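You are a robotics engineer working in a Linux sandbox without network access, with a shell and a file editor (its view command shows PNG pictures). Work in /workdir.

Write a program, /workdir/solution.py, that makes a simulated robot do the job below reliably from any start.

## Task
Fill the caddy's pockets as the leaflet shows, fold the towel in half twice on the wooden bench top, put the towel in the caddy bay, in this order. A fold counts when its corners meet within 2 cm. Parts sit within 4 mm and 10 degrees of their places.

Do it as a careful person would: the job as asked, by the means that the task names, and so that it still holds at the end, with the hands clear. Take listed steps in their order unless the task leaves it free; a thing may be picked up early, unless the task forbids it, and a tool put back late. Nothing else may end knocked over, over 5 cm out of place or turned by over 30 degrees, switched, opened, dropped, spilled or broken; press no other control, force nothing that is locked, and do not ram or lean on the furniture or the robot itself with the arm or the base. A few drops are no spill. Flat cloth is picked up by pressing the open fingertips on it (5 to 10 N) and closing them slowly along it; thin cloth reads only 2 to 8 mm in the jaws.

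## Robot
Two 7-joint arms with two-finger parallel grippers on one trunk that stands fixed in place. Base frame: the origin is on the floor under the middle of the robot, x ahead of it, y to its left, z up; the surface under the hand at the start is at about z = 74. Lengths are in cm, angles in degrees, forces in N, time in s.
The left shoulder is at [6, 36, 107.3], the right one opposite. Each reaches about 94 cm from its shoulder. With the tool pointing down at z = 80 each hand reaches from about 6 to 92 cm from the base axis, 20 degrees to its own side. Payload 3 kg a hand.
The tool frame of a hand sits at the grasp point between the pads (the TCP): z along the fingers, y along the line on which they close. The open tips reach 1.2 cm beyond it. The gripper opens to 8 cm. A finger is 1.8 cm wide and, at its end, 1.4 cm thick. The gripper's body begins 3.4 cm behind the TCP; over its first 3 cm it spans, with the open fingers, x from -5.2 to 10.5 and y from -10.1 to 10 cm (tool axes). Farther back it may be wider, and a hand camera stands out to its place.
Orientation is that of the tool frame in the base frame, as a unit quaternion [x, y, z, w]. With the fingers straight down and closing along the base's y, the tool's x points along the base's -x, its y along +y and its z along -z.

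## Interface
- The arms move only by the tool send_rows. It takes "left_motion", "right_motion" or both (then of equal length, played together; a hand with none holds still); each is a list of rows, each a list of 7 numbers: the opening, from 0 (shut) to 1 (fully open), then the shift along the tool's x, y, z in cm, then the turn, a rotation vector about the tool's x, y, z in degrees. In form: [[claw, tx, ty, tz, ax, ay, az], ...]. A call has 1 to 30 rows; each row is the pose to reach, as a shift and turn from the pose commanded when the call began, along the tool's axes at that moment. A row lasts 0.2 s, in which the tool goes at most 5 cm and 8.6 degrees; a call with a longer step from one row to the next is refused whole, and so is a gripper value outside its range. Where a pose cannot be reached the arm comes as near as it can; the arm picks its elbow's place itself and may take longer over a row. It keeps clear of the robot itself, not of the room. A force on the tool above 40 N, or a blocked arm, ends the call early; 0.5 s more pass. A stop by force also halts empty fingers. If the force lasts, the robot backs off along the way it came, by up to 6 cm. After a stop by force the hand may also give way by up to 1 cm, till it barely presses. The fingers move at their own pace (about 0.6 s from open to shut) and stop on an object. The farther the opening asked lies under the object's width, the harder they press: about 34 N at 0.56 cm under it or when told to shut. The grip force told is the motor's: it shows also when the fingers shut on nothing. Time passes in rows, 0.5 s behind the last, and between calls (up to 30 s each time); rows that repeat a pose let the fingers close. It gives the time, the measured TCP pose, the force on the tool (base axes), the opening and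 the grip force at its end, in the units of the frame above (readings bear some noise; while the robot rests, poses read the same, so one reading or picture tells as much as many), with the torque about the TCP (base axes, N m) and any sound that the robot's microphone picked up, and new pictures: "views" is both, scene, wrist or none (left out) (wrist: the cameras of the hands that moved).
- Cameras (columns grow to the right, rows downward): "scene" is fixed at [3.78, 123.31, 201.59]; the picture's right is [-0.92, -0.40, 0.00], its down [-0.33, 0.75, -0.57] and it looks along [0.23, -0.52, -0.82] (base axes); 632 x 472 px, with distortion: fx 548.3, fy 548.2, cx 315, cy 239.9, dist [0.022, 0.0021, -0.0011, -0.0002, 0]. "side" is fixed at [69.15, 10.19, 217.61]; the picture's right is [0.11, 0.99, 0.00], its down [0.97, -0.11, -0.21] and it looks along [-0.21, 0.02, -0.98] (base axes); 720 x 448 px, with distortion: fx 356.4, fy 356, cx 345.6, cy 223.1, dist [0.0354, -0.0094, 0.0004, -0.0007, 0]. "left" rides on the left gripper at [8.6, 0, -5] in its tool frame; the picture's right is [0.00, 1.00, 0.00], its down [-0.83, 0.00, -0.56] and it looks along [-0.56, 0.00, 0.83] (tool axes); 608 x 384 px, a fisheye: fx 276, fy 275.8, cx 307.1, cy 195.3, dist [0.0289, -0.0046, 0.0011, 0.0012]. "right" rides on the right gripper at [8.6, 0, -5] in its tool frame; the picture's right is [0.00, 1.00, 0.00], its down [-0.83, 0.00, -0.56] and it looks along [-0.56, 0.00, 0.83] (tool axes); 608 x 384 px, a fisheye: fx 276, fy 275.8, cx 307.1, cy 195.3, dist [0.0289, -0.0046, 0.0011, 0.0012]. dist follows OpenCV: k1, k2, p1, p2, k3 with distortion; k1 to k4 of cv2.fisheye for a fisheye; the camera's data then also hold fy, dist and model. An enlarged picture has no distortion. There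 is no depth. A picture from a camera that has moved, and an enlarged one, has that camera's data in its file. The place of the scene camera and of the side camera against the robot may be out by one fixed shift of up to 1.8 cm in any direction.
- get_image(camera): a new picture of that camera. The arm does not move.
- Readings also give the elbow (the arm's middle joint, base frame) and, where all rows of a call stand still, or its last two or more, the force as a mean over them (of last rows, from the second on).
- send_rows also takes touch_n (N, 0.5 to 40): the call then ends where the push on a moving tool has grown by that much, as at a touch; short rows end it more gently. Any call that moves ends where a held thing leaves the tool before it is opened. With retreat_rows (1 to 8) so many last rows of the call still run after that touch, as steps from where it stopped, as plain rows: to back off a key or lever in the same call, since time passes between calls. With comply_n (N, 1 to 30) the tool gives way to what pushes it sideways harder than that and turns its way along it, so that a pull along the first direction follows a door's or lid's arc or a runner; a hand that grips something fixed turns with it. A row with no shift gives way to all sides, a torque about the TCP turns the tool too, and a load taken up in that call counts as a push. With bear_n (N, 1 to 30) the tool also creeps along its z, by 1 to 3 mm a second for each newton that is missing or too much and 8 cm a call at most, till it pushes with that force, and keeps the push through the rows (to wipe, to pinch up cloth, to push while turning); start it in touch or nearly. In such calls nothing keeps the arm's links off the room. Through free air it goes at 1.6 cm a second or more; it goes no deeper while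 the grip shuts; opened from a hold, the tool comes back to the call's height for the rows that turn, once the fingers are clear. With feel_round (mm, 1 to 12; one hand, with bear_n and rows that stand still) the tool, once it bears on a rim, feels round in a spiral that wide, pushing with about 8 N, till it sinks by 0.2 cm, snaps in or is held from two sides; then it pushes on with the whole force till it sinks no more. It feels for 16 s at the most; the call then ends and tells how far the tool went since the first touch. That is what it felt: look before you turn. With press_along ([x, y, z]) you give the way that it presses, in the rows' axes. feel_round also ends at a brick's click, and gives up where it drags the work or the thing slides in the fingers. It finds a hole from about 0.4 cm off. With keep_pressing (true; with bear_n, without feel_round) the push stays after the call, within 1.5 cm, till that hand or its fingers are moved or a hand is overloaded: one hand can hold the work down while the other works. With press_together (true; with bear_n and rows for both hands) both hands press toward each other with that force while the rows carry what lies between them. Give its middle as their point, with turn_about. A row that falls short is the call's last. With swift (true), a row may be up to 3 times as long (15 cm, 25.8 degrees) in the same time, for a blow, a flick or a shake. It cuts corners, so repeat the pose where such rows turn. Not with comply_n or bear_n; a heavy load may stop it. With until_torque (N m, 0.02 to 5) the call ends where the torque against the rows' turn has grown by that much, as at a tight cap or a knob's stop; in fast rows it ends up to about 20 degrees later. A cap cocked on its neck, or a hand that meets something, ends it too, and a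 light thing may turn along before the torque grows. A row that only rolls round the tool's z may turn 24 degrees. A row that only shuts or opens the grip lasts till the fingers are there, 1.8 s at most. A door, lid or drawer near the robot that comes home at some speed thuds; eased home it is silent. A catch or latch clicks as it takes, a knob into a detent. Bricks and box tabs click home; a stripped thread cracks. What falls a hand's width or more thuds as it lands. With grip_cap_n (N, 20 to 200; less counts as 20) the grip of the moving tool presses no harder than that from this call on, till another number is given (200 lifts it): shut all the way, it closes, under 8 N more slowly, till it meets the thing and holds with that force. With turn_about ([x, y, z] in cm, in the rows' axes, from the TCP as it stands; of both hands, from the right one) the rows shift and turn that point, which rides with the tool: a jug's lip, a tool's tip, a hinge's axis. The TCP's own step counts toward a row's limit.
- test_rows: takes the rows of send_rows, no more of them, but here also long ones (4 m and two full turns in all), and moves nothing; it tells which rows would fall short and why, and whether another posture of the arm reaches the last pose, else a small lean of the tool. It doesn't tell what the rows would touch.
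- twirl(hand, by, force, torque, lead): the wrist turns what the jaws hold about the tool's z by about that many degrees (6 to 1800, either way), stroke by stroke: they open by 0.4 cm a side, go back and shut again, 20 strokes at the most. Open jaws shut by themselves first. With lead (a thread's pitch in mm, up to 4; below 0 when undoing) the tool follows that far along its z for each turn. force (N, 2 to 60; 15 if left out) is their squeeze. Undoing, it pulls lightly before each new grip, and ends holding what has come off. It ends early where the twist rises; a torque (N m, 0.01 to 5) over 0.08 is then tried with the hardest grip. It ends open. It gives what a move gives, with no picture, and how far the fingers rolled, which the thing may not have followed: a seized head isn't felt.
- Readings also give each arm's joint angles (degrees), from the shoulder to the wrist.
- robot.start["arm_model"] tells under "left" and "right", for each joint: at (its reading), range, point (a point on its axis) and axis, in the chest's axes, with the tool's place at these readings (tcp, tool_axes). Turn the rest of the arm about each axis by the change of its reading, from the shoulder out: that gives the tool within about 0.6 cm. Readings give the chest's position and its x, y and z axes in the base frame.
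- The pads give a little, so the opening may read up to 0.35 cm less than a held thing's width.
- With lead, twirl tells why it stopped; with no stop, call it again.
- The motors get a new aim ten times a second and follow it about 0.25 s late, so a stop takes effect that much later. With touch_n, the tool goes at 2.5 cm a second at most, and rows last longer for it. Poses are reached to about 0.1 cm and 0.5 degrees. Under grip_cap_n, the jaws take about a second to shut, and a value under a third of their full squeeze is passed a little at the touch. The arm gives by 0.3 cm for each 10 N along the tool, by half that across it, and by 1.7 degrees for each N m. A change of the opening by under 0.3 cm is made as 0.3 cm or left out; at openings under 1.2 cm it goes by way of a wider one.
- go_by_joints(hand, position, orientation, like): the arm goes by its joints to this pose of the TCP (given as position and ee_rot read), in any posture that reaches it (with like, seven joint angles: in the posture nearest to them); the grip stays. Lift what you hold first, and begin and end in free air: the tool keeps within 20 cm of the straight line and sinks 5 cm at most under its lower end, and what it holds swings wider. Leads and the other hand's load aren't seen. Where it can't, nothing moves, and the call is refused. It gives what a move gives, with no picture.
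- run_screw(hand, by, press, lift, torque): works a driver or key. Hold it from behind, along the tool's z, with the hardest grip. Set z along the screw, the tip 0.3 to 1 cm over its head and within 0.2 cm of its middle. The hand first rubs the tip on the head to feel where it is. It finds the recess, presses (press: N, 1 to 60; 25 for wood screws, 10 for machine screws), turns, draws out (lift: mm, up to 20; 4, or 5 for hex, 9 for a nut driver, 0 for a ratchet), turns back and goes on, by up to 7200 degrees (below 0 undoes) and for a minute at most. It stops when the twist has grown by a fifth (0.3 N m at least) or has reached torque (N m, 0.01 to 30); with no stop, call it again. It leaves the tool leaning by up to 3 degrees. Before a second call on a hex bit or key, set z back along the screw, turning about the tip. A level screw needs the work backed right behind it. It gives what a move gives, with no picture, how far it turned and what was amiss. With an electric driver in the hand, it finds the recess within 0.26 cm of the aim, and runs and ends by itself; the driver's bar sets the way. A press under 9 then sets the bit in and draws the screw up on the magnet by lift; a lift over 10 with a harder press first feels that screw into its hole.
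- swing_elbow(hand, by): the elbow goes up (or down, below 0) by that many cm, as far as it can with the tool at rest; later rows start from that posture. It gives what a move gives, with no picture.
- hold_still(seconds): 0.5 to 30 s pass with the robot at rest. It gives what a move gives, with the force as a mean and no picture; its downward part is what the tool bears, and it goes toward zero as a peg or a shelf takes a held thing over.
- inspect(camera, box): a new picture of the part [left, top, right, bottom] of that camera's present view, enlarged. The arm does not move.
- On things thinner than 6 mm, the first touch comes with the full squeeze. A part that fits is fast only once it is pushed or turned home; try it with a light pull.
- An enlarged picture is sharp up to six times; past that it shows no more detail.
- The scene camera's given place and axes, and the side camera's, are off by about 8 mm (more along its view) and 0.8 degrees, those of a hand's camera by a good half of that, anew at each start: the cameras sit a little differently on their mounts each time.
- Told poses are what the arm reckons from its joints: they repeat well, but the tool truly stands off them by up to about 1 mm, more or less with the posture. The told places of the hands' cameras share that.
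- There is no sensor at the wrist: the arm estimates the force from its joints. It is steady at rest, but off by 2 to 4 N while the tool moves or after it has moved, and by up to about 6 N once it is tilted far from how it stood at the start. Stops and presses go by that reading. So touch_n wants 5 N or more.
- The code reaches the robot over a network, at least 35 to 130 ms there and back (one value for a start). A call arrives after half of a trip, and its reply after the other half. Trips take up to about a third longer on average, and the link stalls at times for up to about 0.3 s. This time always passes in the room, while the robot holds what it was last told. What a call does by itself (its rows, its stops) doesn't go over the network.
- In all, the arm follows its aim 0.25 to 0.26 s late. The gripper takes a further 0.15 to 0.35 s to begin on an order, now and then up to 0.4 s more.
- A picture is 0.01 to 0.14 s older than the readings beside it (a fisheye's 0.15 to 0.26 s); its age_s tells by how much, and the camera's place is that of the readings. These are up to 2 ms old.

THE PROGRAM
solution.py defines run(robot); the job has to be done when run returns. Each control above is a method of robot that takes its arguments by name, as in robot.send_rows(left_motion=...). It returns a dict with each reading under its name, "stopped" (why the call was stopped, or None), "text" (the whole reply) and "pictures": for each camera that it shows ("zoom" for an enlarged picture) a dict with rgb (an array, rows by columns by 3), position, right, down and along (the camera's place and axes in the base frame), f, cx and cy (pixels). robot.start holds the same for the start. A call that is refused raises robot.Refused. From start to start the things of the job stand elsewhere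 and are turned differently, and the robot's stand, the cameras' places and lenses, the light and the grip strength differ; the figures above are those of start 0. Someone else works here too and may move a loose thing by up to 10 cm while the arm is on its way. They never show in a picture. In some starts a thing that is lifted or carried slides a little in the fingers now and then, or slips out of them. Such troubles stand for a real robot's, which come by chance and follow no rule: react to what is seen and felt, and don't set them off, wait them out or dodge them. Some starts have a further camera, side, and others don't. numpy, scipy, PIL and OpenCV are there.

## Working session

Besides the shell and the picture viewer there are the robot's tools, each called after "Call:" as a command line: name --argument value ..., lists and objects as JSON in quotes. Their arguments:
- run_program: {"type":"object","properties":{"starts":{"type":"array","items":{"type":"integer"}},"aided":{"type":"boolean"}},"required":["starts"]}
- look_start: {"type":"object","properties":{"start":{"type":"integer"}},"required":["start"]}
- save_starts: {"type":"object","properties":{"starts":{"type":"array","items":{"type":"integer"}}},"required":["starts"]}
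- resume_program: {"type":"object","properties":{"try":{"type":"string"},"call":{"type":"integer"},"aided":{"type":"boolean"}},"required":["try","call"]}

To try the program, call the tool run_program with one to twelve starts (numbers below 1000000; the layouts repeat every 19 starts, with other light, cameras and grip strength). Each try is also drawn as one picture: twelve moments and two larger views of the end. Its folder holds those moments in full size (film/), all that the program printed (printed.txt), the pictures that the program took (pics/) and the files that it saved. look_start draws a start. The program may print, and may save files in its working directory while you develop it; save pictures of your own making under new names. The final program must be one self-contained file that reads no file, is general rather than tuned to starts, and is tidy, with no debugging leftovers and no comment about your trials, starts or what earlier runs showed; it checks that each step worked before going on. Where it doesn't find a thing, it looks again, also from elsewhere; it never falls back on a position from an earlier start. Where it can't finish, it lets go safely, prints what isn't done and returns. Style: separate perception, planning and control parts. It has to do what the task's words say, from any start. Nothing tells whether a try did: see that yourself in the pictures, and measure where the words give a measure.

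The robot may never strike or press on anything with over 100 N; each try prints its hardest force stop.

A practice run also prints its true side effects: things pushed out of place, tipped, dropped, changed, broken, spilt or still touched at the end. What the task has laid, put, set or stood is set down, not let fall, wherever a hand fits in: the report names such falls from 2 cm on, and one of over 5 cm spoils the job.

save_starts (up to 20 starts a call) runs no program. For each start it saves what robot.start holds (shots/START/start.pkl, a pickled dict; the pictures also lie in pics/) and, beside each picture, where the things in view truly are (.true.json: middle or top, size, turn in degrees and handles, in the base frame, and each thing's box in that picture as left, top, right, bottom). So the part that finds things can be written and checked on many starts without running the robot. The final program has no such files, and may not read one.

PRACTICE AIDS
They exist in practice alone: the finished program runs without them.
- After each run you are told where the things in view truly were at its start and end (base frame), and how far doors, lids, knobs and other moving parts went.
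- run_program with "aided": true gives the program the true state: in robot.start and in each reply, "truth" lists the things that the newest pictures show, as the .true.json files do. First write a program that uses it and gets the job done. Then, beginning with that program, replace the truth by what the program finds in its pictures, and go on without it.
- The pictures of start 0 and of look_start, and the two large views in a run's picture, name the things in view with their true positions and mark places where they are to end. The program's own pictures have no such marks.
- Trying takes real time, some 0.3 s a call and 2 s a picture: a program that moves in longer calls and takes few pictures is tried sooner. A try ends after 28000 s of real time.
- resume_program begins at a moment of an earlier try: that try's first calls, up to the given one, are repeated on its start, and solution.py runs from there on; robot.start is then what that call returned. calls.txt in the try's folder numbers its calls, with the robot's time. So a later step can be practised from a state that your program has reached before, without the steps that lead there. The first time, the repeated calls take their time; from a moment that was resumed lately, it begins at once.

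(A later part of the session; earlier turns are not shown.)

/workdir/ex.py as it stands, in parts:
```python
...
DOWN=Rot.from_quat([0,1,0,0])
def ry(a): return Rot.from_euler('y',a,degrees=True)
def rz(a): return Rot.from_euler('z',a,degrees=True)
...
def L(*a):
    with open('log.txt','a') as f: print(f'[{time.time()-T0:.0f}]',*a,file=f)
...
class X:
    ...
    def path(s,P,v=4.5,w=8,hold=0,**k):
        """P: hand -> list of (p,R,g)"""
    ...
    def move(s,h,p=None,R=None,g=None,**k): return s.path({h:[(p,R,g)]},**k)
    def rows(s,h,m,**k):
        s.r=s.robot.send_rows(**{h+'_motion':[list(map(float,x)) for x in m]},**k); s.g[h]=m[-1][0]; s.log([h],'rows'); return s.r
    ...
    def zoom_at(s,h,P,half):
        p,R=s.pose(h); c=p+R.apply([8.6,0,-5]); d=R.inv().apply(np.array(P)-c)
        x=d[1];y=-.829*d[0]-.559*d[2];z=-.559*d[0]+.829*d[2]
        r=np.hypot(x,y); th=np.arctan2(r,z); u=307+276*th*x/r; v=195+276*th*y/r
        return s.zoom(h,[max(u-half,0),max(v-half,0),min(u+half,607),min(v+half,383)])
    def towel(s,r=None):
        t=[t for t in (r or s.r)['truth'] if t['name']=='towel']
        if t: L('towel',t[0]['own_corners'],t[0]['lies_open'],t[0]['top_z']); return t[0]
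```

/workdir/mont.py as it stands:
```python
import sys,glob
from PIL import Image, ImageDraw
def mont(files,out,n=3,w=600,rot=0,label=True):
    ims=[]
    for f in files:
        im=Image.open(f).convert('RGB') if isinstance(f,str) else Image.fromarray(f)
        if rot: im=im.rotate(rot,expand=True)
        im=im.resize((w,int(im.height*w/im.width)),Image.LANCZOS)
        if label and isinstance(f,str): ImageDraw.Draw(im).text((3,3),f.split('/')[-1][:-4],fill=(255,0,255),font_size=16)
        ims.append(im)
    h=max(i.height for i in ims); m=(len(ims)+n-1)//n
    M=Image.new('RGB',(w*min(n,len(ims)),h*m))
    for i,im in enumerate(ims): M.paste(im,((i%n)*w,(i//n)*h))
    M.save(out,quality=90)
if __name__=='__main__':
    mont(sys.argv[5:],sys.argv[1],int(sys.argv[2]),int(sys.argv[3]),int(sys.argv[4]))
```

Call:
run_program --starts '[4,23,42,61,80,99]' --aided true

```text
start 4: the program ran to its end; ended at 12 s after 7 calls; force stops 2, the hardest at 40 N; side effects: none; picture: runs/005_start4/film.png
truly, at the start (base frame, cm): spare servo middle [42.7, -13.2, 77.2], turned -90.0 degrees; grease pot middle [53.5, -16.1, 77.6], turned -141.0 degrees; fuse case middle [36.0, -17.2, 77.3], turned 131.0 degrees; spare motor middle [47.7, -13.2, 78.5], turned -90.0 degrees; purple cell middle [47.2, -21.6, 75.0], turned -176.0 degrees; purple cell middle [69.8, -12.9, 75.1], turned -91.0 degrees; battery pack middle [58.9, -16.4, 78.7], turned 81.0 degrees; towel middle [50.9, 35.7, 75.7], its own corners [[56.0, 35.6, 74.1], [56.3, 45.3, 77.2], [48.7, 45.8, 74.1], [41.6, 23.5, 74.1]], 30% lying open; wooden bench top top [67.5, 37.0, 74.0], turned 90.0 degrees; caddy bay top [50.5, 13.0, 74.6], turned -90.0 degrees; spares board middle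 [50.5, -13.2, 75.2], turned -90.0 degrees; pit caddy middle [50.5, 9.0, 75.5], turned -90.0 degrees; pit kit leaflet middle [80.3, 20.9, 87.3], turned -99.0 degrees
truly, at the end (base frame, cm): spare servo middle [42.7, -13.2, 77.2], turned -90.0 degrees; grease pot middle [53.5, -16.1, 77.6], turned -141.0 degrees; fuse case middle [36.0, -17.2, 77.3], turned 131.0 degrees; spare motor middle [47.7, -13.2, 78.5], turned -90.0 degrees; purple cell middle [47.2, -21.6, 75.0], turned -176.0 degrees; purple cell middle [69.8, -12.9, 75.1], turned -91.0 degrees; battery pack middle [58.9, -16.4, 78.7], turned 81.0 degrees; towel middle [50.8, 35.7, 75.7], its own corners [[56.0, 35.6, 74.1], [56.7, 44.8, 76.9], [48.7, 45.8, 74.1], [41.5, 23.4, 74.1]], 30% lying open; wooden bench top top [67.5, 37.0, 74.0], turned 90.0 degrees; caddy bay top [50.3, 13.2, 74.6], turned -90.0 degrees; pit caddy middle [50.4, 9.2, 75.5], turned -90.0 degrees; spares board middle [50.5, -13.2, 75.2], turned -90.0 degrees; pit kit leaflet middle [80.3, 20.9, 87.3], turned -99.0 degrees

start 23: the program ran to its end; ended at 29 s after 11 calls; force stops 0; side effects: shop towel is still touched; picture: runs/005_start23/film.png
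truly, at the start (base frame, cm): spare servo middle [42.7, -13.2, 77.2], turned -90.0 degrees; grease pot middle [53.5, -16.1, 77.6], turned -141.0 degrees; fuse case middle [36.0, -17.2, 77.3], turned 131.0 degrees; spare motor middle [47.7, -13.2, 78.5], turned -90.0 degrees; purple cell middle [47.2, -21.6, 75.0], turned -176.0 degrees; purple cell middle [69.8, -12.9, 75.1], turned -91.0 degrees; battery pack middle [58.9, -16.4, 78.7], turned 81.0 degrees; towel middle [50.9, 35.7, 75.7], its own corners [[56.0, 35.6, 74.1], [56.3, 45.3, 77.2], [48.7, 45.8, 74.1], [41.6, 23.5, 74.1]], 30% lying open; wooden bench top top [67.5, 37.0, 74.0], turned 90.0 degrees; caddy bay top [50.5, 13.0, 74.6], turned -90.0 degrees; pit kit leaflet middle [80.3, 20.9, 87.3], turned -99.0 degrees; spares board middle [50.5, -13.2, 75.2], turned -90.0 degrees; pit caddy middle [50.5, 9.0, 75.5], turned -90.0 degrees; team t-shirt middle [78.5, 60.8, 76.6], its own corners (two of the hem, then the upper outer ends) [[84.0, 63.1, 74.6], [81.4, 58.5, 74.2], [77.6, 64.2, 74.1], [78.6, 46.2, 74.7]], the middle of its top edge [74.5, 57.0, 74.2], 20% lying open
truly, at the end (base frame, cm): spare servo middle [42.7, -13.2, 77.2], turned -90.0 degrees; grease pot middle [53.5, -16.1, 77.6], turned -141.0 degrees; fuse case middle [36.0, -17.2, 77.3], turned 131.0 degrees; spare motor middle [47.7, -13.2, 78.5], turned -90.0 degrees; purple cell middle [47.2, -21.6, 75.0], turned -176.0 degrees; purple cell middle [69.8, -12.9, 75.1], turned -91.0 degrees; battery pack middle [58.9, -16.4, 78.7], turned 81.0 degrees; towel middle [45.2, 42.0, 104.1], its own corners [[41.8, 38.1, 93.1], [47.1, 46.8, 82.7], [42.3, 38.5, 99.4], [46.2, 38.7, 123.2]], 14% lying open; wooden bench top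 top [67.5, 37.0, 74.0], turned 90.0 degrees; caddy bay top [50.5, 13.0, 74.6], turned -90.0 degrees; spares board middle [50.5, -13.2, 75.2], turned -90.0 degrees; pit caddy middle [50.5, 9.0, 75.5], turned -90.0 degrees

start 42: the program ran to its end; ended at 13 s after 7 calls; force stops 1, the hardest at 40 N; side effects: none; picture: runs/005_start42/film.png
truly, at the start (base frame, cm): spare servo middle [42.7, -13.2, 77.2], turned -90.0 degrees; grease pot middle [53.5, -16.1, 77.6], turned -141.0 degrees; fuse case middle [36.0, -17.2, 77.3], turned 131.0 degrees; spare motor middle [47.7, -13.2, 78.5], turned -90.0 degrees; purple cell middle [47.2, -21.6, 75.0], turned -176.0 degrees; purple cell middle [69.8, -12.9, 75.1], turned -91.0 degrees; battery pack middle [58.9, -16.4, 78.7], turned 81.0 degrees; towel middle [50.9, 35.7, 75.7], its own corners [[56.0, 35.6, 74.1], [56.3, 45.2, 77.2], [48.8, 45.8, 74.1], [41.6, 23.5, 74.1]], 30% lying open; wooden bench top top [67.5, 37.0, 74.0], turned 90.0 degrees; caddy bay top [50.5, 12.9, 74.6], turned -90.0 degrees; spares board middle [50.5, -13.2, 75.2], turned -90.0 degrees; pit caddy middle [50.5, 9.0, 75.5], turned -90.0 degrees; pit kit leaflet middle [80.3, 20.8, 87.3], turned -99.0 degrees; team t-shirt middle [78.5, 60.8, 76.6], its own corners (two of the hem, then the upper outer ends) [[84.0, 63.1, 74.6], [81.4, 58.4, 74.2], [77.6, 64.2, 74.1], [78.7, 46.2, 74.7]], the middle of its top edge [74.5, 57.0, 74.2], 20% lying open
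truly, at the end (base frame, cm): spare servo middle [42.7, -13.2, 77.2], turned -90.0 degrees; grease pot middle [53.5, -16.1, 77.6], turned -141.0 degrees; fuse case middle [36.0, -17.2, 77.3], turned 131.0 degrees; spare motor middle [47.7, -13.2, 78.5], turned -90.0 degrees; purple cell middle [47.2, -21.6, 75.0], turned -176.0 degrees; purple cell middle [69.8, -12.9, 75.1], turned -91.0 degrees; battery pack middle [58.9, -16.4, 78.7], turned 81.0 degrees; towel middle [50.9, 35.7, 75.8], its own corners [[56.0, 35.6, 74.1], [56.7, 44.8, 76.9], [48.8, 45.8, 74.1], [41.6, 25.9, 74.1]], 29% lying open; wooden bench top top [67.5, 37.0, 74.0], turned 90.0 degrees; caddy bay top [50.4, 15.3, 74.6], turned -92.0 degrees; pit caddy middle [50.2, 11.3, 75.5], turned -92.0 degrees; spares board middle [50.5, -13.2, 75.2], turned -90.0 degrees; pit kit leaflet middle [80.3, 20.8, 87.3], turned -99.0 degrees

start 61: the program ran to its end; ended at 13 s after 7 calls; force stops 1, the hardest at 40 N; side effects: none; picture: runs/005_start61/film.png
truly, at the start (base frame, cm): spare servo middle [42.7, -13.2, 77.2], turned -90.0 degrees; grease pot middle [53.5, -16.1, 77.6], turned -141.0 degrees; fuse case middle [36.0, -17.2, 77.3], turned 131.0 degrees; spare motor middle [47.7, -13.2, 78.5], turned -90.0 degrees; purple cell middle [47.2, -21.6, 75.0], turned -176.0 degrees; purple cell middle [69.8, -12.9, 75.1], turned -91.0 degrees; battery pack middle [58.9, -16.4, 78.7], turned 81.0 degrees; towel middle [50.9, 35.7, 75.7], its own corners [[56.0, 35.6, 74.1], [56.3, 45.2, 77.2], [48.8, 45.8, 74.1], [41.6, 23.5, 74.1]], 30% lying open; wooden bench top top [67.5, 37.0, 74.0], turned 90.0 degrees; caddy bay top [50.5, 12.9, 74.6], turned -90.0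 degrees; spares board middle [50.5, -13.2, 75.2], turned -90.0 degrees; pit caddy middle [50.5, 9.0, 75.5], turned -90.0 degrees; pit kit leaflet middle [80.3, 20.8, 87.3], turned -99.0 degrees; cube relay middle [62.7, -51.2, 76.9], turned -90.0 degrees; driver module middle [68.3, -51.4, 76.6], turned -90.0 degrees; green fuse middle [73.9, -50.8, 76.7], turned -90.0 degrees
truly, at the end (base frame, cm): spare servo middle [42.7, -13.2, 77.2], turned -90.0 degrees; grease pot middle [53.5, -16.1, 77.6], turned -141.0 degrees; fuse case middle [36.0, -17.2, 77.3], turned 131.0 degrees; spare motor middle [47.7, -13.2, 78.5], turned -90.0 degrees; purple cell middle [47.2, -21.6, 75.0], turned -176.0 degrees; purple cell middle [69.8, -12.9, 75.1], turned -91.0 degrees; battery pack middle [58.9, -16.4, 78.7], turned 81.0 degrees; towel middle [50.9, 35.7, 75.7], its own corners [[56.0, 35.6, 74.1], [56.7, 44.8, 76.9], [48.8, 45.8, 74.1], [43.0, 25.3, 74.1]], 29% lying open; wooden bench top top [67.5, 37.0, 74.0], turned 90.0 degrees; caddy bay top [51.8, 14.3, 74.6], turned -94.0 degrees; pit caddy middle [51.5, 10.4, 75.5], turned -94.0 degrees; spares board middle [50.5, -13.2, 75.2], turned -90.0 degrees; pit kit leaflet middle [80.3, 20.8, 87.3], turned -99.0 degrees

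start 80: the program ran to its end; ended at 22 s after 11 calls; force stops 0; side effects: shop towel is still touched; picture: runs/005_start80/film.png
truly, at the start (base frame, cm): spare servo middle [42.7, -13.2, 77.2], turned -90.0 degrees; grease pot middle [53.5, -16.1, 77.6], turned -141.0 degrees; fuse case middle [36.0, -17.2, 77.3], turned 131.0 degrees; spare motor middle [47.7, -13.2, 78.5], turned -90.0 degrees; purple cell middle [47.2, -21.6, 75.0], turned -176.0 degrees; purple cell middle [69.8, -12.9, 75.1], turned -91.0 degrees; battery pack middle [58.9, -16.4, 78.7], turned 81.0 degrees; towel middle [50.9, 35.7, 75.7], its own corners [[56.0, 35.6, 74.1], [56.3, 45.2, 77.2], [48.8, 45.8, 74.1], [41.6, 23.5, 74.1]], 30% lying open; wooden bench top top [67.5, 37.0, 74.0], turned 90.0 degrees; caddy bay top [50.5, 12.9, 74.6], turned -90.0 degrees; spares board middle [50.5, -13.2, 75.2], turned -90.0 degrees; pit caddy middle [50.5, 9.0, 75.5], turned -90.0 degrees; pit kit leaflet middle [80.3, 20.8, 87.3], turned -99.0 degrees; cube relay middle [62.7, -51.2, 76.9], turned -90.0 degrees
truly, at the end (base frame, cm): spare servo middle [42.7, -13.2, 77.2], turned -90.0 degrees; grease pot middle [53.5, -16.1, 77.6], turned -141.0 degrees; fuse case middle [36.0, -17.2, 77.3], turned 131.0 degrees; spare motor middle [47.7, -13.2, 78.5], turned -90.0 degrees; purple cell middle [47.2, -21.6, 75.0], turned -176.0 degrees; purple cell middle [69.8, -12.9, 75.1], turned -91.0 degrees; battery pack middle [58.9, -16.4, 78.7], turned 81.0 degrees; towel middle [46.2, 42.0, 105.4], its own corners [[41.8, 39.9, 94.4], [48.6, 46.7, 84.1], [43.5, 39.2, 100.4], [44.6, 38.3, 122.2]], 13% lying open; wooden bench top top [67.5, 37.0, 74.0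], turned 90.0 degrees; caddy bay top [50.5, 12.9, 74.6], turned -90.0 degrees; spares board middle [50.5, -13.2, 75.2], turned -90.0 degrees; pit caddy middle [50.5, 9.0, 75.5], turned -90.0 degrees

start 99: the program ran to its end; ended at 13 s after 7 calls; force stops 1, the hardest at 40 N; side effects: none; picture: runs/005_start99/film.png
truly, at the start (base frame, cm): spare servo middle [42.7, -13.2, 77.2], turned -90.0 degrees; grease pot middle [53.5, -16.1, 77.6], turned -141.0 degrees; fuse case middle [36.0, -17.2, 77.3], turned 131.0 degrees; spare motor middle [47.7, -13.2, 78.5], turned -90.0 degrees; purple cell middle [47.2, -21.6, 75.0], turned -176.0 degrees; purple cell middle [69.8, -12.9, 75.1], turned -91.0 degrees; battery pack middle [58.9, -16.4, 78.7], turned 81.0 degrees; towel middle [50.9, 35.7, 75.7], its own corners [[56.0, 35.6, 74.1], [56.3, 45.3, 77.2], [48.7, 45.8, 74.1], [41.6, 23.5, 74.1]], 30% lying open; wooden bench top top [67.5, 37.0, 74.0], turned 90.0 degrees; caddy bay top [50.5, 13.0, 74.6], turned -90.0 degrees; spares board middle [50.5, -13.2, 75.2], turned -90.0 degrees; pit caddy middle [50.5, 9.0, 75.5], turned -90.0 degrees; pit kit leaflet middle [80.3, 20.9, 87.3], turned -99.0 degrees; cube relay middle [62.7, -51.1, 76.9], turned -90.0 degrees; processor module middle [57.1, -52.8, 76.4], turned -90.0 degrees; driver module middle [68.3, -51.3, 76.6], turned -90.0 degrees
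truly, at the end (base frame, cm): spare servo middle [42.7, -13.2, 77.2], turned -90.0 degrees; grease pot middle [53.5, -16.1, 77.6], turned -141.0 degrees; fuse case middle [36.0, -17.2, 77.3], turned 131.0 degrees; spare motor middle [47.7, -13.2, 78.5], turned -90.0 degrees; purple cell middle [47.2, -21.6, 75.0], turned -176.0 degrees; purple cell middle [69.8, -12.9, 75.1], turned -91.0 degrees; battery pack middle [58.9, -16.4, 78.7], turned 81.0 degrees; towel middle [50.8, 35.8, 75.8], its own corners [[56.0, 35.6, 74.1], [56.7, 44.8, 76.9], [48.7, 45.8, 74.1], [41.5, 27.4, 74.1]], 28% lying open; wooden bench top top [67.5, 37.0, 74.0], turned 90.0 degrees; caddy bay top [50.1, 16.6, 74.6], turned -93.0 degrees; pit caddy middle [49.9, 12.6, 75.5], turned -93.0 degrees; spares board middle [50.5, -13.2, 75.2], turned -90.0 degrees; pit kit leaflet middle [80.3, 20.9, 87.3], turned -99.0 degrees; processor module middle [57.1, -52.8, 76.4], turned -90.0 degrees
```

```bash
cd /workdir; for d in $(ls -dv runs/005*); do echo $d; stat -c '%w' $d/log.txt; tail -n +4 $d/log.txt; done
```

```text
runs/005_start4
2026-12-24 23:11:48.653563774 +0000
[6]  4.7 stopped in row 5 (left hand): the force on the tool passed its limit a l [44.59, 26.54, 78.22] F[1.0, 0.0, -0.9] w8.01 g0.0
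[6] towel [[56.0, 35.6, 74.1], [56.3, 45.3, 77.2], [48.7, 45.8, 74.1], [41.6, 23.5, 74.1]] 0.3 79.9
[8] rows 6.5  l [44.61, 26.54, 78.17] F[-2.41, 1.39, 7.06] w7.95 g0.0
[14] rows 8.2 stopped in row 4 (left hand): the force on the tool passed its limit a l [44.66, 26.5, 78.17] F[-0.54, -0.15, 7.09] w6.02 g0.0
[21] rows 11.2  l [44.72, 26.51, 75.76] F[0.71, 0.2, -0.84] w0.0 g27.4
[24]  12.4  l [44.55, 26.43, 79.96] F[0.5, 0.7, -1.5] w0.0 g27.3
[24] towel [[56.0, 35.6, 74.1], [56.7, 44.8, 76.9], [48.7, 45.8, 74.1], [41.5, 23.4, 74.1]] 0.3 80.0
runs/005_start23
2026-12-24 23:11:48.461563782 +0000
[7]  5.9  l [45.02, 25.02, 75.96] F[-0.9, 0.4, 0.5] w5.61 g0.1
[7] towel [[56.0, 35.6, 74.1], [56.3, 45.2, 77.2], [48.7, 45.8, 74.1], [41.8, 23.5, 74.1]] 0.3 79.9
[12] rows 7.7  l [45.05, 24.97, 75.37] F[-0.67, 1.25, 4.35] w5.61 g0.0
[24] rows 12.1  l [45.01, 24.96, 75.37] F[-1.48, -0.11, 6.99] w2.82 g0.9
[47] rows 20.0  l [45.07, 24.94, 75.38] F[-2.33, 0.71, 7.28] w0.27 g12.2
[52]  21.2  l [45.12, 25.07, 79.84] F[-1.0, 0.0, -1.5] w0.27 g11.2
[52] towel [[56.0, 35.6, 74.1], [56.7, 44.8, 76.9], [44.8, 47.3, 74.1], [44.8, 23.7, 76.7]] 0.3 80.5
[65]  25.0  l [44.87, 39.85, 124.99] F[-0.2, 0.5, -1.8] w0.27 g11.5
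[65] towel [[42.9, 38.0, 93.0], [45.0, 48.1, 82.8], [43.3, 38.1, 99.3], [46.2, 38.7, 123.2]] 0.14 125.7
[72]  28.3  r [45.01, -4.91, 100.1] F[-0.3, -0.6, 0.7] w7.99 g0.1
[73] towel [[41.9, 38.0, 93.1], [47.0, 47.0, 82.7], [42.4, 38.4, 99.4], [46.2, 38.7, 123.2]] 0.14 125.7
runs/005_start42
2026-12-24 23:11:51.109563663 +0000
[6]  4.7 stopped in row 5 (left hand): the force on the tool passed its limit a l [43.22, 26.95, 78.21] F[-2.7, 0.0, 5.3] w5.57 g0.0
[6] towel [[56.0, 35.6, 74.1], [56.3, 45.2, 77.2], [48.8, 45.8, 74.1], [41.6, 23.5, 74.1]] 0.3 79.9
[9] rows 6.5  l [43.22, 26.95, 78.2] F[-2.35, 0.08, 6.99] w5.57 g0.2
[16] rows 8.8  l [43.31, 26.9, 78.2] F[-0.43, -0.44, 6.53] w2.81 g0.5
[24] rows 11.8  l [43.34, 26.92, 78.22] F[0.45, -0.24, 7.03] w0.0 g16.0
[26]  12.6  l [43.03, 27.07, 79.66] F[0.4, 0.5, 1.0] w0.0 g16.1
[26] towel [[56.0, 35.6, 74.1], [56.7, 44.8, 76.9], [48.8, 45.8, 74.1], [41.6, 25.9, 74.1]] 0.29 79.9
runs/005_start61
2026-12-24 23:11:48.789563767 +0000
[7]  5.0 stopped in row 5 (left hand): the force on the tool passed its limit a l [44.6, 26.51, 78.21] F[2.0, 2.3, 1.1] w5.57 g0.0
[7] towel [[56.0, 35.6, 74.1], [56.4, 45.2, 77.2], [48.8, 45.8, 74.1], [41.6, 23.5, 74.1]] 0.3 79.9
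[12] rows 6.7  l [44.59, 26.5, 78.17] F[0.44, 1.41, 7.21] w5.6 g0.2
[22] rows 9.1  l [44.62, 26.44, 78.18] F[0.15, -0.16, 6.92] w2.78 g0.3
[30] rows 12.3  l [44.64, 26.42, 78.19] F[-0.3, -1.71, 6.8] w0.0 g23.3
[33]  13.1  l [44.51, 26.61, 79.62] F[0.6, -1.4, 0.3] w0.0 g23.2
[33] towel [[56.0, 35.6, 74.1], [56.7, 44.8, 76.9], [48.8, 45.8, 74.1], [43.0, 25.3, 74.1]] 0.29 79.9
runs/005_start80
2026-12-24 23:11:50.529563689 +0000
[7]  5.8  l [46.14, 25.02, 75.84] F[1.5, 0.7, 0.1] w7.99 g0.1
[7] towel [[56.0, 35.6, 74.1], [56.3, 45.2, 77.2], [48.8, 45.8, 74.1], [41.6, 23.5, 74.1]] 0.3 79.9
[11] rows 7.6  l [46.08, 24.96, 75.39] F[1.61, 1.39, 4.71] w7.99 g0.1
[20] rows 10.6  l [46.08, 25.01, 75.36] F[-0.24, 2.15, 6.83] w3.89 g0.0
[29] rows 13.4  l [46.1, 24.99, 75.4] F[-0.04, 2.49, 7.26] w0.18 g21.9
[35]  14.5  l [46.02, 25.09, 79.73] F[0.6, 1.5, -1.5] w0.18 g22.0
[35] towel [[56.0, 35.6, 74.1], [56.7, 44.8, 76.9], [41.7, 46.8, 74.1], [45.8, 23.4, 76.9]] 0.3 82.0
[50]  18.7  l [44.8, 40.01, 124.93] F[-0.5, 1.3, -1.2] w0.18 g21.8
[50] towel [[41.9, 39.8, 94.3], [48.5, 47.4, 84.0], [43.6, 39.3, 100.3], [44.6, 38.3, 122.1]] 0.13 126.1
[56]  22.0  r [45.12, -4.97, 100.03] F[2.0, -0.9, -1.3] w7.99 g0.0
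[58] towel [[41.7, 39.7, 94.4], [48.4, 46.7, 84.1], [43.6, 39.2, 100.4], [44.6, 38.3, 122.2]] 0.13 126.2
runs/005_start99
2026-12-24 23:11:48.473563782 +0000
[6]  4.5 stopped in row 5 (left hand): the force on the tool passed its limit a l [43.52, 27.84, 78.16] F[-1.0, 0.3, 2.7] w8.01 g0.4
[6] towel [[56.0, 35.6, 74.1], [56.3, 45.3, 77.2], [48.7, 45.8, 74.1], [41.6, 23.5, 74.1]] 0.3 79.9
[8] rows 6.3  l [43.52, 27.85, 78.13] F[-1.4, 0.52, 9.0] w8.01 g0.1
[14] rows 8.9  l [43.58, 27.82, 78.18] F[-1.23, 0.46, 9.67] w3.98 g1.1
[22] rows 11.9  l [43.6, 27.9, 78.22] F[-0.23, 1.43, 9.83] w0.0 g20.7
[25]  12.9  l [42.93, 27.99, 79.61] F[-0.7, 1.5, 0.3] w0.0 g20.7
[25] towel [[56.0, 35.6, 74.1], [56.7, 44.8, 76.9], [48.7, 45.8, 74.1], [41.5, 27.4, 74.1]] 0.28 79.9
```

```bash
cd /workdir; python3 mont.py v/a.jpg 4 480 0 $(ls runs/005_start23/pics/*left.png | sed -n '4,6p') runs/005_start23/pics/*zoom.png $(ls runs/005_start80/pics/*left.png | sed -n '4,6p') runs/005_start80/pics/*zoom.png
```

```text
(no output)
```

View /workdir/v/a.jpg

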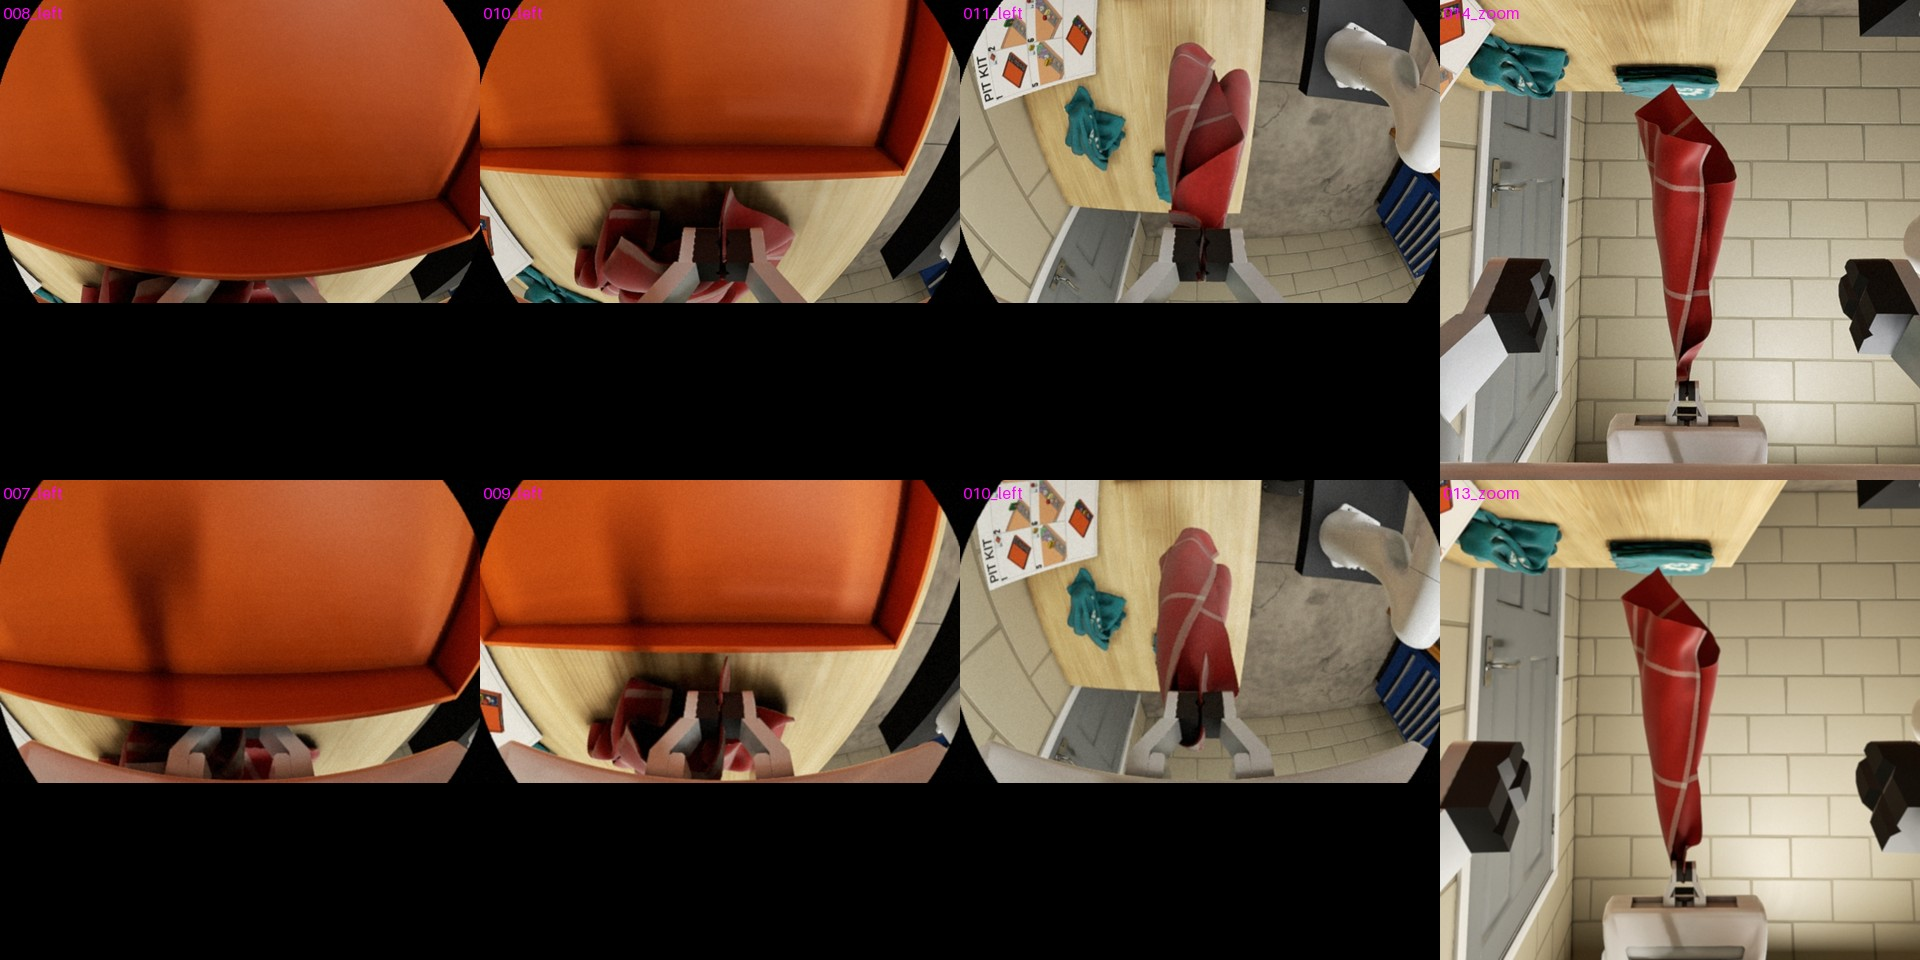

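```bash
cd /workdir
cat > kin.py <<'E'
import numpy as np, pickle
from scipy.spatial.transform import Rotation as Rot
from scipy.optimize import least_squares
d=pickle.load(open('/workdir/shots/0/start.pkl','rb')); M=d['arm_model']; C=np.array(d['chest position'])
def fk(h,q):
    m=M[h]; R=np.eye(3); t=np.zeros(3); pts=[]
    for a,p,ax,qq in zip(m['at'],m['point'],m['axis'],q):
        p=np.array(p); pts.append(R@p+t+C); r=Rot.from_rotvec(np.radians(qq-a)*np.array(ax)/np.linalg.norm(ax)).as_matrix()
        t=R@(p-r@p)+t; R=R@r
    return R@m['tcp']+t+C, R@np.array(m['tool_axes']).T, np.array(pts)
def ik(h,p,R,q0=None):
    m=M[h]; lo,hi=np.array(m['range']).T; q0=np.clip(m['at'] if q0 is None else q0,lo+1,hi-1)
    def f(q):
        a,b,_=fk(h,q); return np.r_[a-p,Rot.from_matrix(R.as_matrix().T@b).as_rotvec()*20,(q[2]-0)*1e-3]
    s=least_squares(f,q0,bounds=(lo,hi)); return s.x,np.linalg.norm(s.fun[:6])
E
cat > cam.py <<'E'
import numpy as np, cv2, json, pickle
from PIL import Image
def load(f):
    c=json.load(open(f[:-4]+'.json')); c={k:(np.array(v) if isinstance(v,list) else v) for k,v in c.items()}; c['rgb']=np.array(Image.open(f).convert('RGB')); return c
def proj(c,P):
    d=np.asarray(P,float)-c['position']; x=d@c['right'];y=d@c['down'];z=d@c['along']; m=c.get('model'); k=c.get('dist')
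    if m=='fisheye':
        r=np.hypot(x,y)+1e-9; t=np.arctan2(r,z); t=t*(1+k[0]*t**2+k[1]*t**4+k[2]*t**6+k[3]*t**8); a,b=t*x/r,t*y/r
    else:
        a,b=x/z,y/z
        if m:
            r=a*a+b*b; s=1+k[0]*r+k[1]*r*r; a,b=a*s+2*k[2]*a*b+k[3]*(r+2*a*a),b*s+k[2]*(r+2*b*b)+2*k[3]*a*b
    return np.stack([c['cx']+c['f']*a,c['cy']+c.get('fy',c['f'])*b],-1)
def ortho(c,x0,x1,y0,y1,z,s=10):
    """top view: far (+x) up, left (+y) left"""
    X,Y=np.meshgrid(np.arange(x1,x0,-1/s),np.arange(y1,y0,-1/s),indexing='ij')
    uv=proj(c,np.stack([X,Y,X*0+z],-1)).astype(np.float32)
    return cv2.remap(c['rgb'],uv[...,0],uv[...,1],cv2.INTER_LINEAR)
E
python3 -c "
from cam import *
from mont import mont
ims=[]
for s,o in [(0,0),(5,0),(9,10),(14,-10)]:
    c=load(f'shots/{s}/pics/000_side.png'); im=ortho(c,15,105,-70+o,100+o,74,5).copy()
    for x in range(20,105,10): cv2.line(im,(0,(105-x)*5),(850,(105-x)*5),(255,0,255),1); cv2.putText(im,str(x),(0,(105-x)*5),0,.4,(0,0,255))
    for y in range(-60,100,10): cv2.line(im,((100-y)*5,0),((100-y)*5,450),(255,0,255),1); cv2.putText(im,str(y),((100-y)*5,12),0,.4,(0,0,255))
    ims.append(im)
mont(ims,'v/a.jpg',2,850)
"
```

```text
(no output)
```

View /workdir/v/a.jpg

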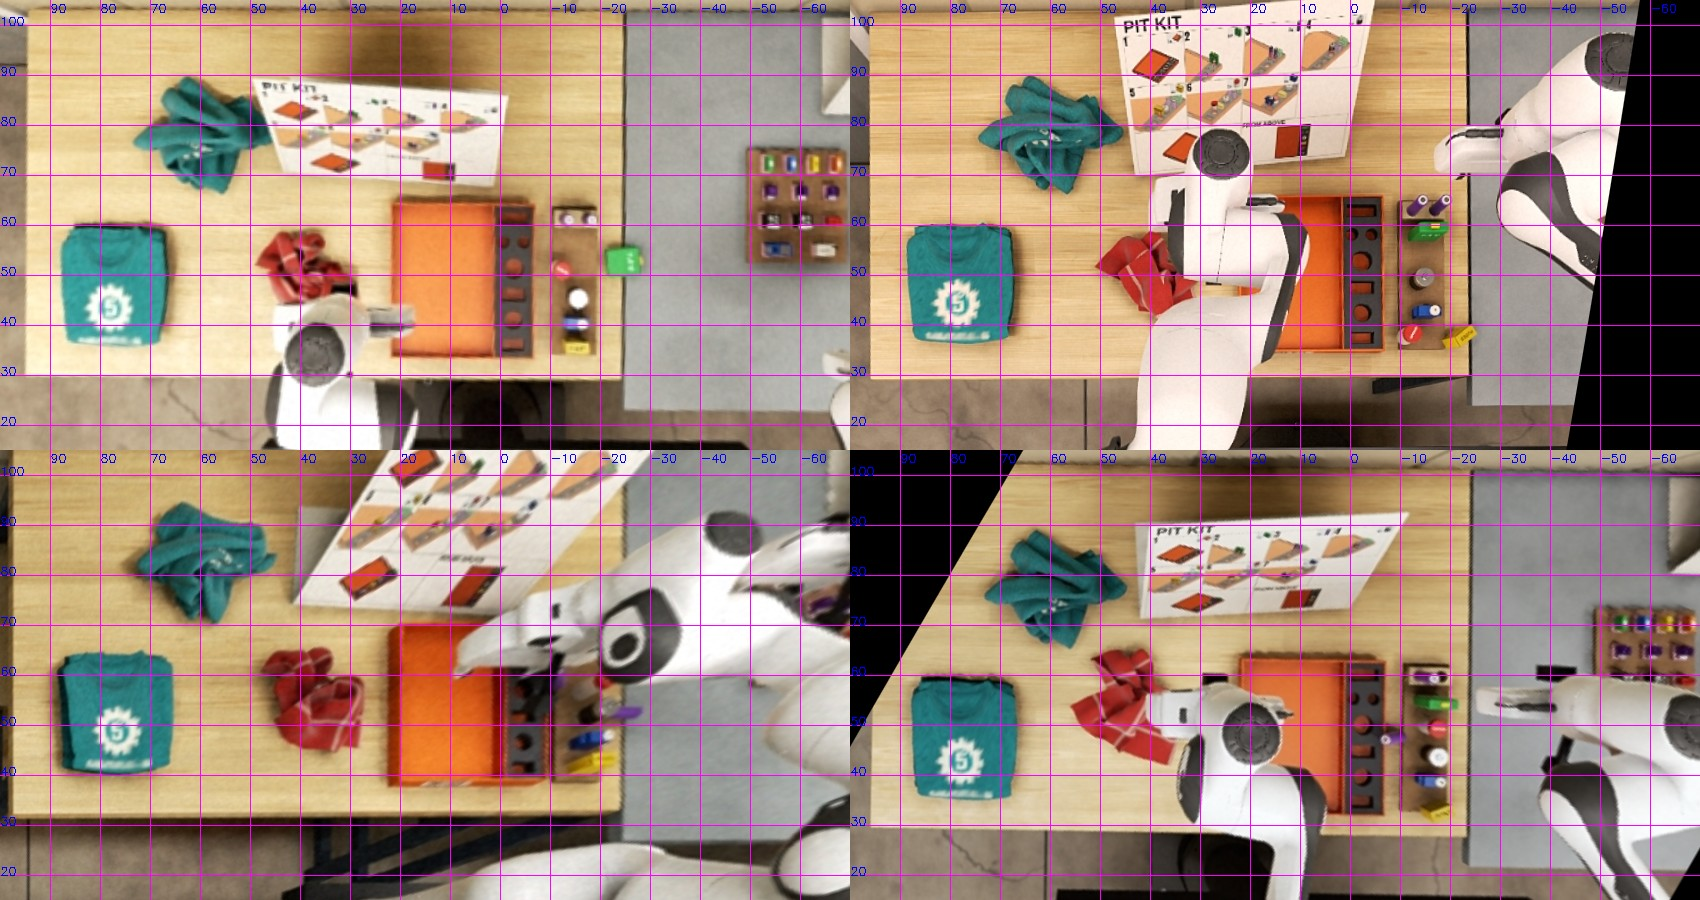

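```bash
cd /workdir; cat >> ex.py <<'E'
def pinch(x,h,p,R,w=5.6,F=7,n=12,views=None):
    g=w/8
    x.move(h,[p[0],p[1],85],R,g=g)
    x.move(h,[p[0],p[1],76.5],R,v=3)
    x.move(h,[p[0],p[1],75.5],R,v=1)
    x.rows(h,[[g,0,0,0,0,0,0]]*3+[[g*(1-i/n),0,0,0,0,0,0] for i in range(1,n+1)]+[[0,0,0,0,0,0,0]]*1,bear_n=F,**({'views':views} if views else {}))
E
cat > solution.py <<'E'
import sys; sys.path.insert(0,'/workdir')
from ex import *
def run(robot):
    x=X(robot)
    def corners(): return np.array(x.towel(robot.get_image(camera='left'))['own_corners'])
    c=np.array(x.towel()['own_corners'][3])
    x.move('right',[45,-20,105],DOWN)
    pinch(x,'left',c+[3.3,1.3,0],rz(90)*DOWN)
    x.move('left',[c[0]+3,c[1]+2,82],v=2)
    if x.r['left_width']<0.05: return
    x.move('left',[48,38,128],v=3)
    x.move('right',[48,5,100],rz(90)*ry(-70)*DOWN,g=1)
    x.r=robot.hold_still(seconds=2)
    C=corners(); d=C[0]-(C[1]+[48,38,0])/2; a=np.degrees(np.arctan2(d[1],d[0])); L('az',a)
    yaw=90+((-90-a+180)%360-180)
    if yaw>190: yaw-=360
    yaw=max(yaw,-100)
    x.path({'left':[(None,rz((90+yaw)/2)*DOWN,None),(None,rz(yaw)*DOWN,None)]})
    x.r=robot.hold_still(seconds=2)
    C=corners(); t=C[0]+[0,0.8,1.5]
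    x.move('right',t+[0,-10,3.6]); x.zoom_at('right',t,100)
    x.move('right',t,v=2); x.move('right',g=0,hold=4,views='wrist')
    C=corners()
    if x.r['right_width']<0.05: return
    x.path({'left':[([55,48,112],None,None),([58,52,108],rz(180 if yaw>90 else 0)*DOWN,None)],'right':[([55,28,108],None,None),([58,27,108],rz(90)*ry(-35)*DOWN,None)]},v=3,views='both')
    C=corners()
    x.path({'left':[([63,52,104],None,None),([40,52,78],None,None)],'right':[([63,28,104],None,None),([40,28,78],rz(90)*DOWN,None)]},v=2,views='both')
    C=corners()
    x.path({'left':[(None,None,0.6)],'right':[(None,None,0.6)]},hold=3)
    x.path({'left':[([40,52,90],None,None),([45,42,112],DOWN,1)],'right':[([40,28,90],None,None),([45,0,105],None,1)]},views='both')
    C=corners()
E
```

```text
(no output)
```

Call:
run_program --starts '[1,2,7,15]' --aided true

```text
start 1: the program ran to its end; ended at 53 s after 25 calls; force stops 0; side effects: none; picture: runs/006_start1/film.png
truly, at the start (base frame, cm): spare servo middle [42.7, -13.2, 77.2], turned -90.0 degrees; grease pot middle [53.1, -13.2, 77.6], turned -90.0 degrees; fuse case middle [33.2, -6.3, 75.1], turned 42.0 degrees; spare motor middle [47.6, -10.3, 78.5], turned -105.0 degrees; purple cell middle [62.9, -11.0, 78.6], turned -90.0 degrees; purple cell middle [62.9, -15.4, 78.6], turned -90.0 degrees; battery pack middle [58.0, -13.2, 78.7], turned -90.0 degrees; towel middle [54.8, 45.4, 75.9], its own corners [[59.0, 45.1, 74.1], [61.9, 56.2, 74.1], [54.7, 58.2, 74.1], [41.8, 39.1, 74.1]], 31% lying open; wooden bench top top [67.5, 37.0, 74.0], turned 90.0 degrees; caddy bay top [50.5, 13.0, 74.6], turned -90.0 degrees; spares board middle [50.5, -13.2, 75.2], turned -90.0 degrees; pit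 caddy middle [50.5, 9.0, 75.5], turned -90.0 degrees; pit kit leaflet middle [79.9, 22.0, 87.3], turned -86.0 degrees
truly, at the end (base frame, cm): spare servo middle [42.7, -13.2, 77.2], turned -90.0 degrees; grease pot middle [53.1, -13.2, 77.6], turned -90.0 degrees; fuse case middle [33.2, -6.3, 75.1], turned 42.0 degrees; spare motor middle [47.6, -10.3, 78.5], turned -105.0 degrees; purple cell middle [62.9, -11.0, 78.6], turned -90.0 degrees; purple cell middle [62.9, -15.4, 78.6], turned -90.0 degrees; battery pack middle [58.0, -13.2, 78.7], turned -90.0 degrees; towel middle [50.1, 41.9, 74.6], its own corners [[38.6, 24.7, 74.6], [63.2, 27.8, 74.1], [62.0, 60.8, 74.1], [37.4, 53.3, 74.1]], 69% lying open; wooden bench top top [67.5, 37.0, 74.0], turned 90.0 degrees; caddy bay top [50.5, 13.0, 74.6], turned -90.0 degrees; pit caddy middle [50.5, 9.0, 75.5], turned -90.0 degrees; spares board middle [50.5, -13.2, 75.2], turned -90.0 degrees

start 2: the program ran to its end; ended at 53 s after 25 calls; force stops 0; side effects: none; picture: runs/006_start2/film.png
truly, at the start (base frame, cm): spare servo middle [44.0, -21.8, 75.0], turned -19.0 degrees; grease pot middle [56.8, -9.5, 77.6], turned 35.0 degrees; fuse case middle [36.4, -13.7, 77.3], turned 28.0 degrees; spare motor middle [47.7, -13.2, 78.5], turned -90.0 degrees; purple cell middle [62.9, -11.0, 78.6], turned -90.0 degrees; purple cell middle [62.9, -15.4, 78.6], turned -90.0 degrees; battery pack middle [54.8, -17.6, 78.7], turned -174.0 degrees; towel middle [52.2, 44.2, 75.9], its own corners [[57.3, 44.0, 74.1], [56.6, 54.1, 74.1], [54.0, 54.0, 74.1], [40.0, 39.6, 74.1]], 32% lying open; wooden bench top top [67.5, 37.0, 74.0], turned 90.0 degrees; caddy bay top [50.5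, 12.9, 74.6], turned -90.0 degrees; spares board middle [50.5, -13.2, 75.2], turned -90.0 degrees; pit caddy middle [50.5, 9.0, 75.5], turned -90.0 degrees; pit kit leaflet middle [79.1, 20.9, 87.3], turned -94.0 degrees; team t-shirt middle [78.5, 60.8, 76.6], its own corners (two of the hem, then the upper outer ends) [[84.0, 63.1, 74.6], [81.4, 58.4, 74.2], [77.6, 64.2, 74.1], [78.7, 46.2, 74.7]], the middle of its top edge [74.5, 57.0, 74.2], 20% lying open
truly, at the end (base frame, cm): spare servo middle [44.0, -21.8, 75.0], turned -19.0 degrees; grease pot middle [56.8, -9.5, 77.6], turned 35.0 degrees; fuse case middle [36.4, -13.7, 77.3], turned 28.0 degrees; spare motor middle [47.7, -13.2, 78.5], turned -90.0 degrees; purple cell middle [62.9, -11.0, 78.6], turned -90.0 degrees; purple cell middle [62.9, -15.4, 78.6], turned -90.0 degrees; battery pack middle [54.8, -17.6, 78.7], turned -174.0 degrees; towel middle [44.2, 39.8, 75.5], its own corners [[40.5, 26.1, 78.0], [42.0, 27.1, 74.2], [47.6, 50.7, 74.6], [38.6, 52.2, 75.2]], 37% lying open; wooden bench top top [67.5, 37.0, 74.0], turned 90.0 degrees; caddy bay top [50.5, 12.9, 74.6], turned -90.0 degrees; pit caddy middle [50.5, 9.0, 75.5], turned -90.0 degrees; spares board middle [50.5, -13.2, 75.2], turned -90.0 degrees

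start 7: the program ran to its end; ended at 14 s after 6 calls; force stops 1, the hardest at 40 N; side effects: none; picture: runs/006_start7/film.png
truly, at the start (base frame, cm): spare servo middle [42.7, -13.2, 77.2], turned -90.0 degrees; grease pot middle [53.1, -13.2, 77.6], turned -90.0 degrees; fuse case middle [32.6, -18.9, 75.1], turned 84.0 degrees; spare motor middle [36.4, -9.1, 78.5], turned 101.0 degrees; purple cell middle [62.9, -11.0, 78.6], turned -90.0 degrees; purple cell middle [67.8, -24.7, 75.0], turned 66.0 degrees; battery pack middle [59.1, -13.4, 78.7], turned -90.0 degrees; towel middle [51.6, 42.7, 75.9], its own corners [[55.8, 40.5, 74.1], [55.6, 52.7, 74.1], [52.4, 51.8, 74.1], [41.0, 37.0, 74.1]], 29% lying open; wooden bench top top [67.5, 37.0, 74.0], turned 90.0 degrees; caddy bay top [50.5, 12.9, 74.6], turned -90.0 degrees; spares board middle [50.5, -13.2, 75.2], turned -90.0 degrees; pit caddy middle [50.5, 9.0, 75.5], turned -90.0 degrees; pit kit leaflet middle [81.6, 22.0, 87.3], turned -81.0 degrees
truly, at the end (base frame, cm): spare servo middle [42.7, -13.2, 77.2], turned -90.0 degrees; grease pot middle [53.1, -13.2, 77.6], turned -90.0 degrees; fuse case middle [32.6, -18.9, 75.1], turned 84.0 degrees; spare motor middle [36.4, -9.1, 78.5], turned 101.0 degrees; purple cell middle [62.9, -11.0, 78.6], turned -90.0 degrees; purple cell middle [67.8, -24.7, 75.0], turned 66.0 degrees; battery pack middle [59.1, -13.4, 78.7], turned -90.0 degrees; towel middle [51.4, 42.7, 75.8], its own corners [[55.8, 40.5, 74.1], [55.8, 52.7, 74.1], [52.2, 51.8, 74.1], [40.3, 33.4, 74.1]], 30% lying open; wooden bench top top [67.5, 37.0, 74.0], turned 90.0 degrees; caddy bay top [50.5, 12.9, 74.6], turned -90.0 degrees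; spares board middle [50.5, -13.2, 75.2], turned -90.0 degrees; pit caddy middle [50.5, 9.0, 75.5], turned -90.0 degrees; folded team t-shirt middle [49.0, 77.7, 77.1], turned -89.0 degrees; folded team t-shirt middle [49.8, 78.2, 75.0], turned -91.0 degrees; pit kit leaflet middle [81.6, 22.0, 87.3], turned -81.0 degrees; team t-shirt middle [78.5, 60.8, 76.6], its own corners (two of the hem, then the upper outer ends) [[84.0, 63.1, 74.6], [81.4, 58.4, 74.2], [77.6, 64.2, 74.1], [78.7, 46.2, 74.7]], the middle of its top edge [74.5, 57.0, 74.2], 20% lying open

start 15: the program ran to its end; ended at 56 s after 25 calls; force stops 0; side effects: none; picture: runs/006_start15/film.png
truly, at the start (base frame, cm): spare servo middle [42.0, -15.2, 77.2], turned 78.0 degrees; grease pot middle [53.1, -13.2, 77.6], turned -90.0 degrees; fuse case middle [35.4, -19.8, 76.8], turned -119.0 degrees; spare motor middle [47.7, -13.2, 78.5], turned -90.0 degrees; purple cell middle [37.4, -9.1, 78.6], turned -129.0 degrees; purple cell middle [62.9, -15.4, 78.6], turned -90.0 degrees; battery pack middle [58.0, -13.2, 78.7], turned -90.0 degrees; towel middle [54.5, 44.0, 76.0], its own corners [[58.8, 43.9, 74.1], [58.8, 53.7, 77.3], [55.2, 56.3, 74.1], [43.0, 34.8, 74.1]], 31% lying open; wooden bench top top [67.5, 37.0, 74.0], turned 90.0 degrees; caddy bay top [50.5, 12.9, 74.6], turned -90.0 degrees; pit caddy middle [50.5, 9.0, 75.5], turned -90.0 degrees; spares board middle [50.5, -13.2, 75.2], turned -90.0 degrees
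truly, at the end (base frame, cm): spare servo middle [42.0, -15.2, 77.2], turned 78.0 degrees; grease pot middle [53.1, -13.2, 77.6], turned -90.0 degrees; fuse case middle [35.4, -19.8, 76.8], turned -119.0 degrees; spare motor middle [47.7, -13.2, 78.5], turned -90.0 degrees; purple cell middle [37.4, -9.1, 78.6], turned -129.0 degrees; purple cell middle [62.9, -15.4, 78.6], turned -90.0 degrees; battery pack middle [58.0, -13.2, 78.7], turned -90.0 degrees; towel middle [51.3, 43.5, 75.4], its own corners [[40.9, 27.8, 74.1], [57.7, 28.3, 74.1], [48.0, 50.5, 74.1], [40.1, 51.7, 74.2]], 45% lying open; wooden bench top top [67.5, 37.0, 74.0], turned 90.0 degrees; caddy bay top [50.5, 12.9, 74.6], turned -90.0 degrees; pit caddy middle [50.5, 9.0, 75.5], turned -90.0 degrees; spares board middle [50.5, -13.2, 75.2], turned -90.0 degrees
```

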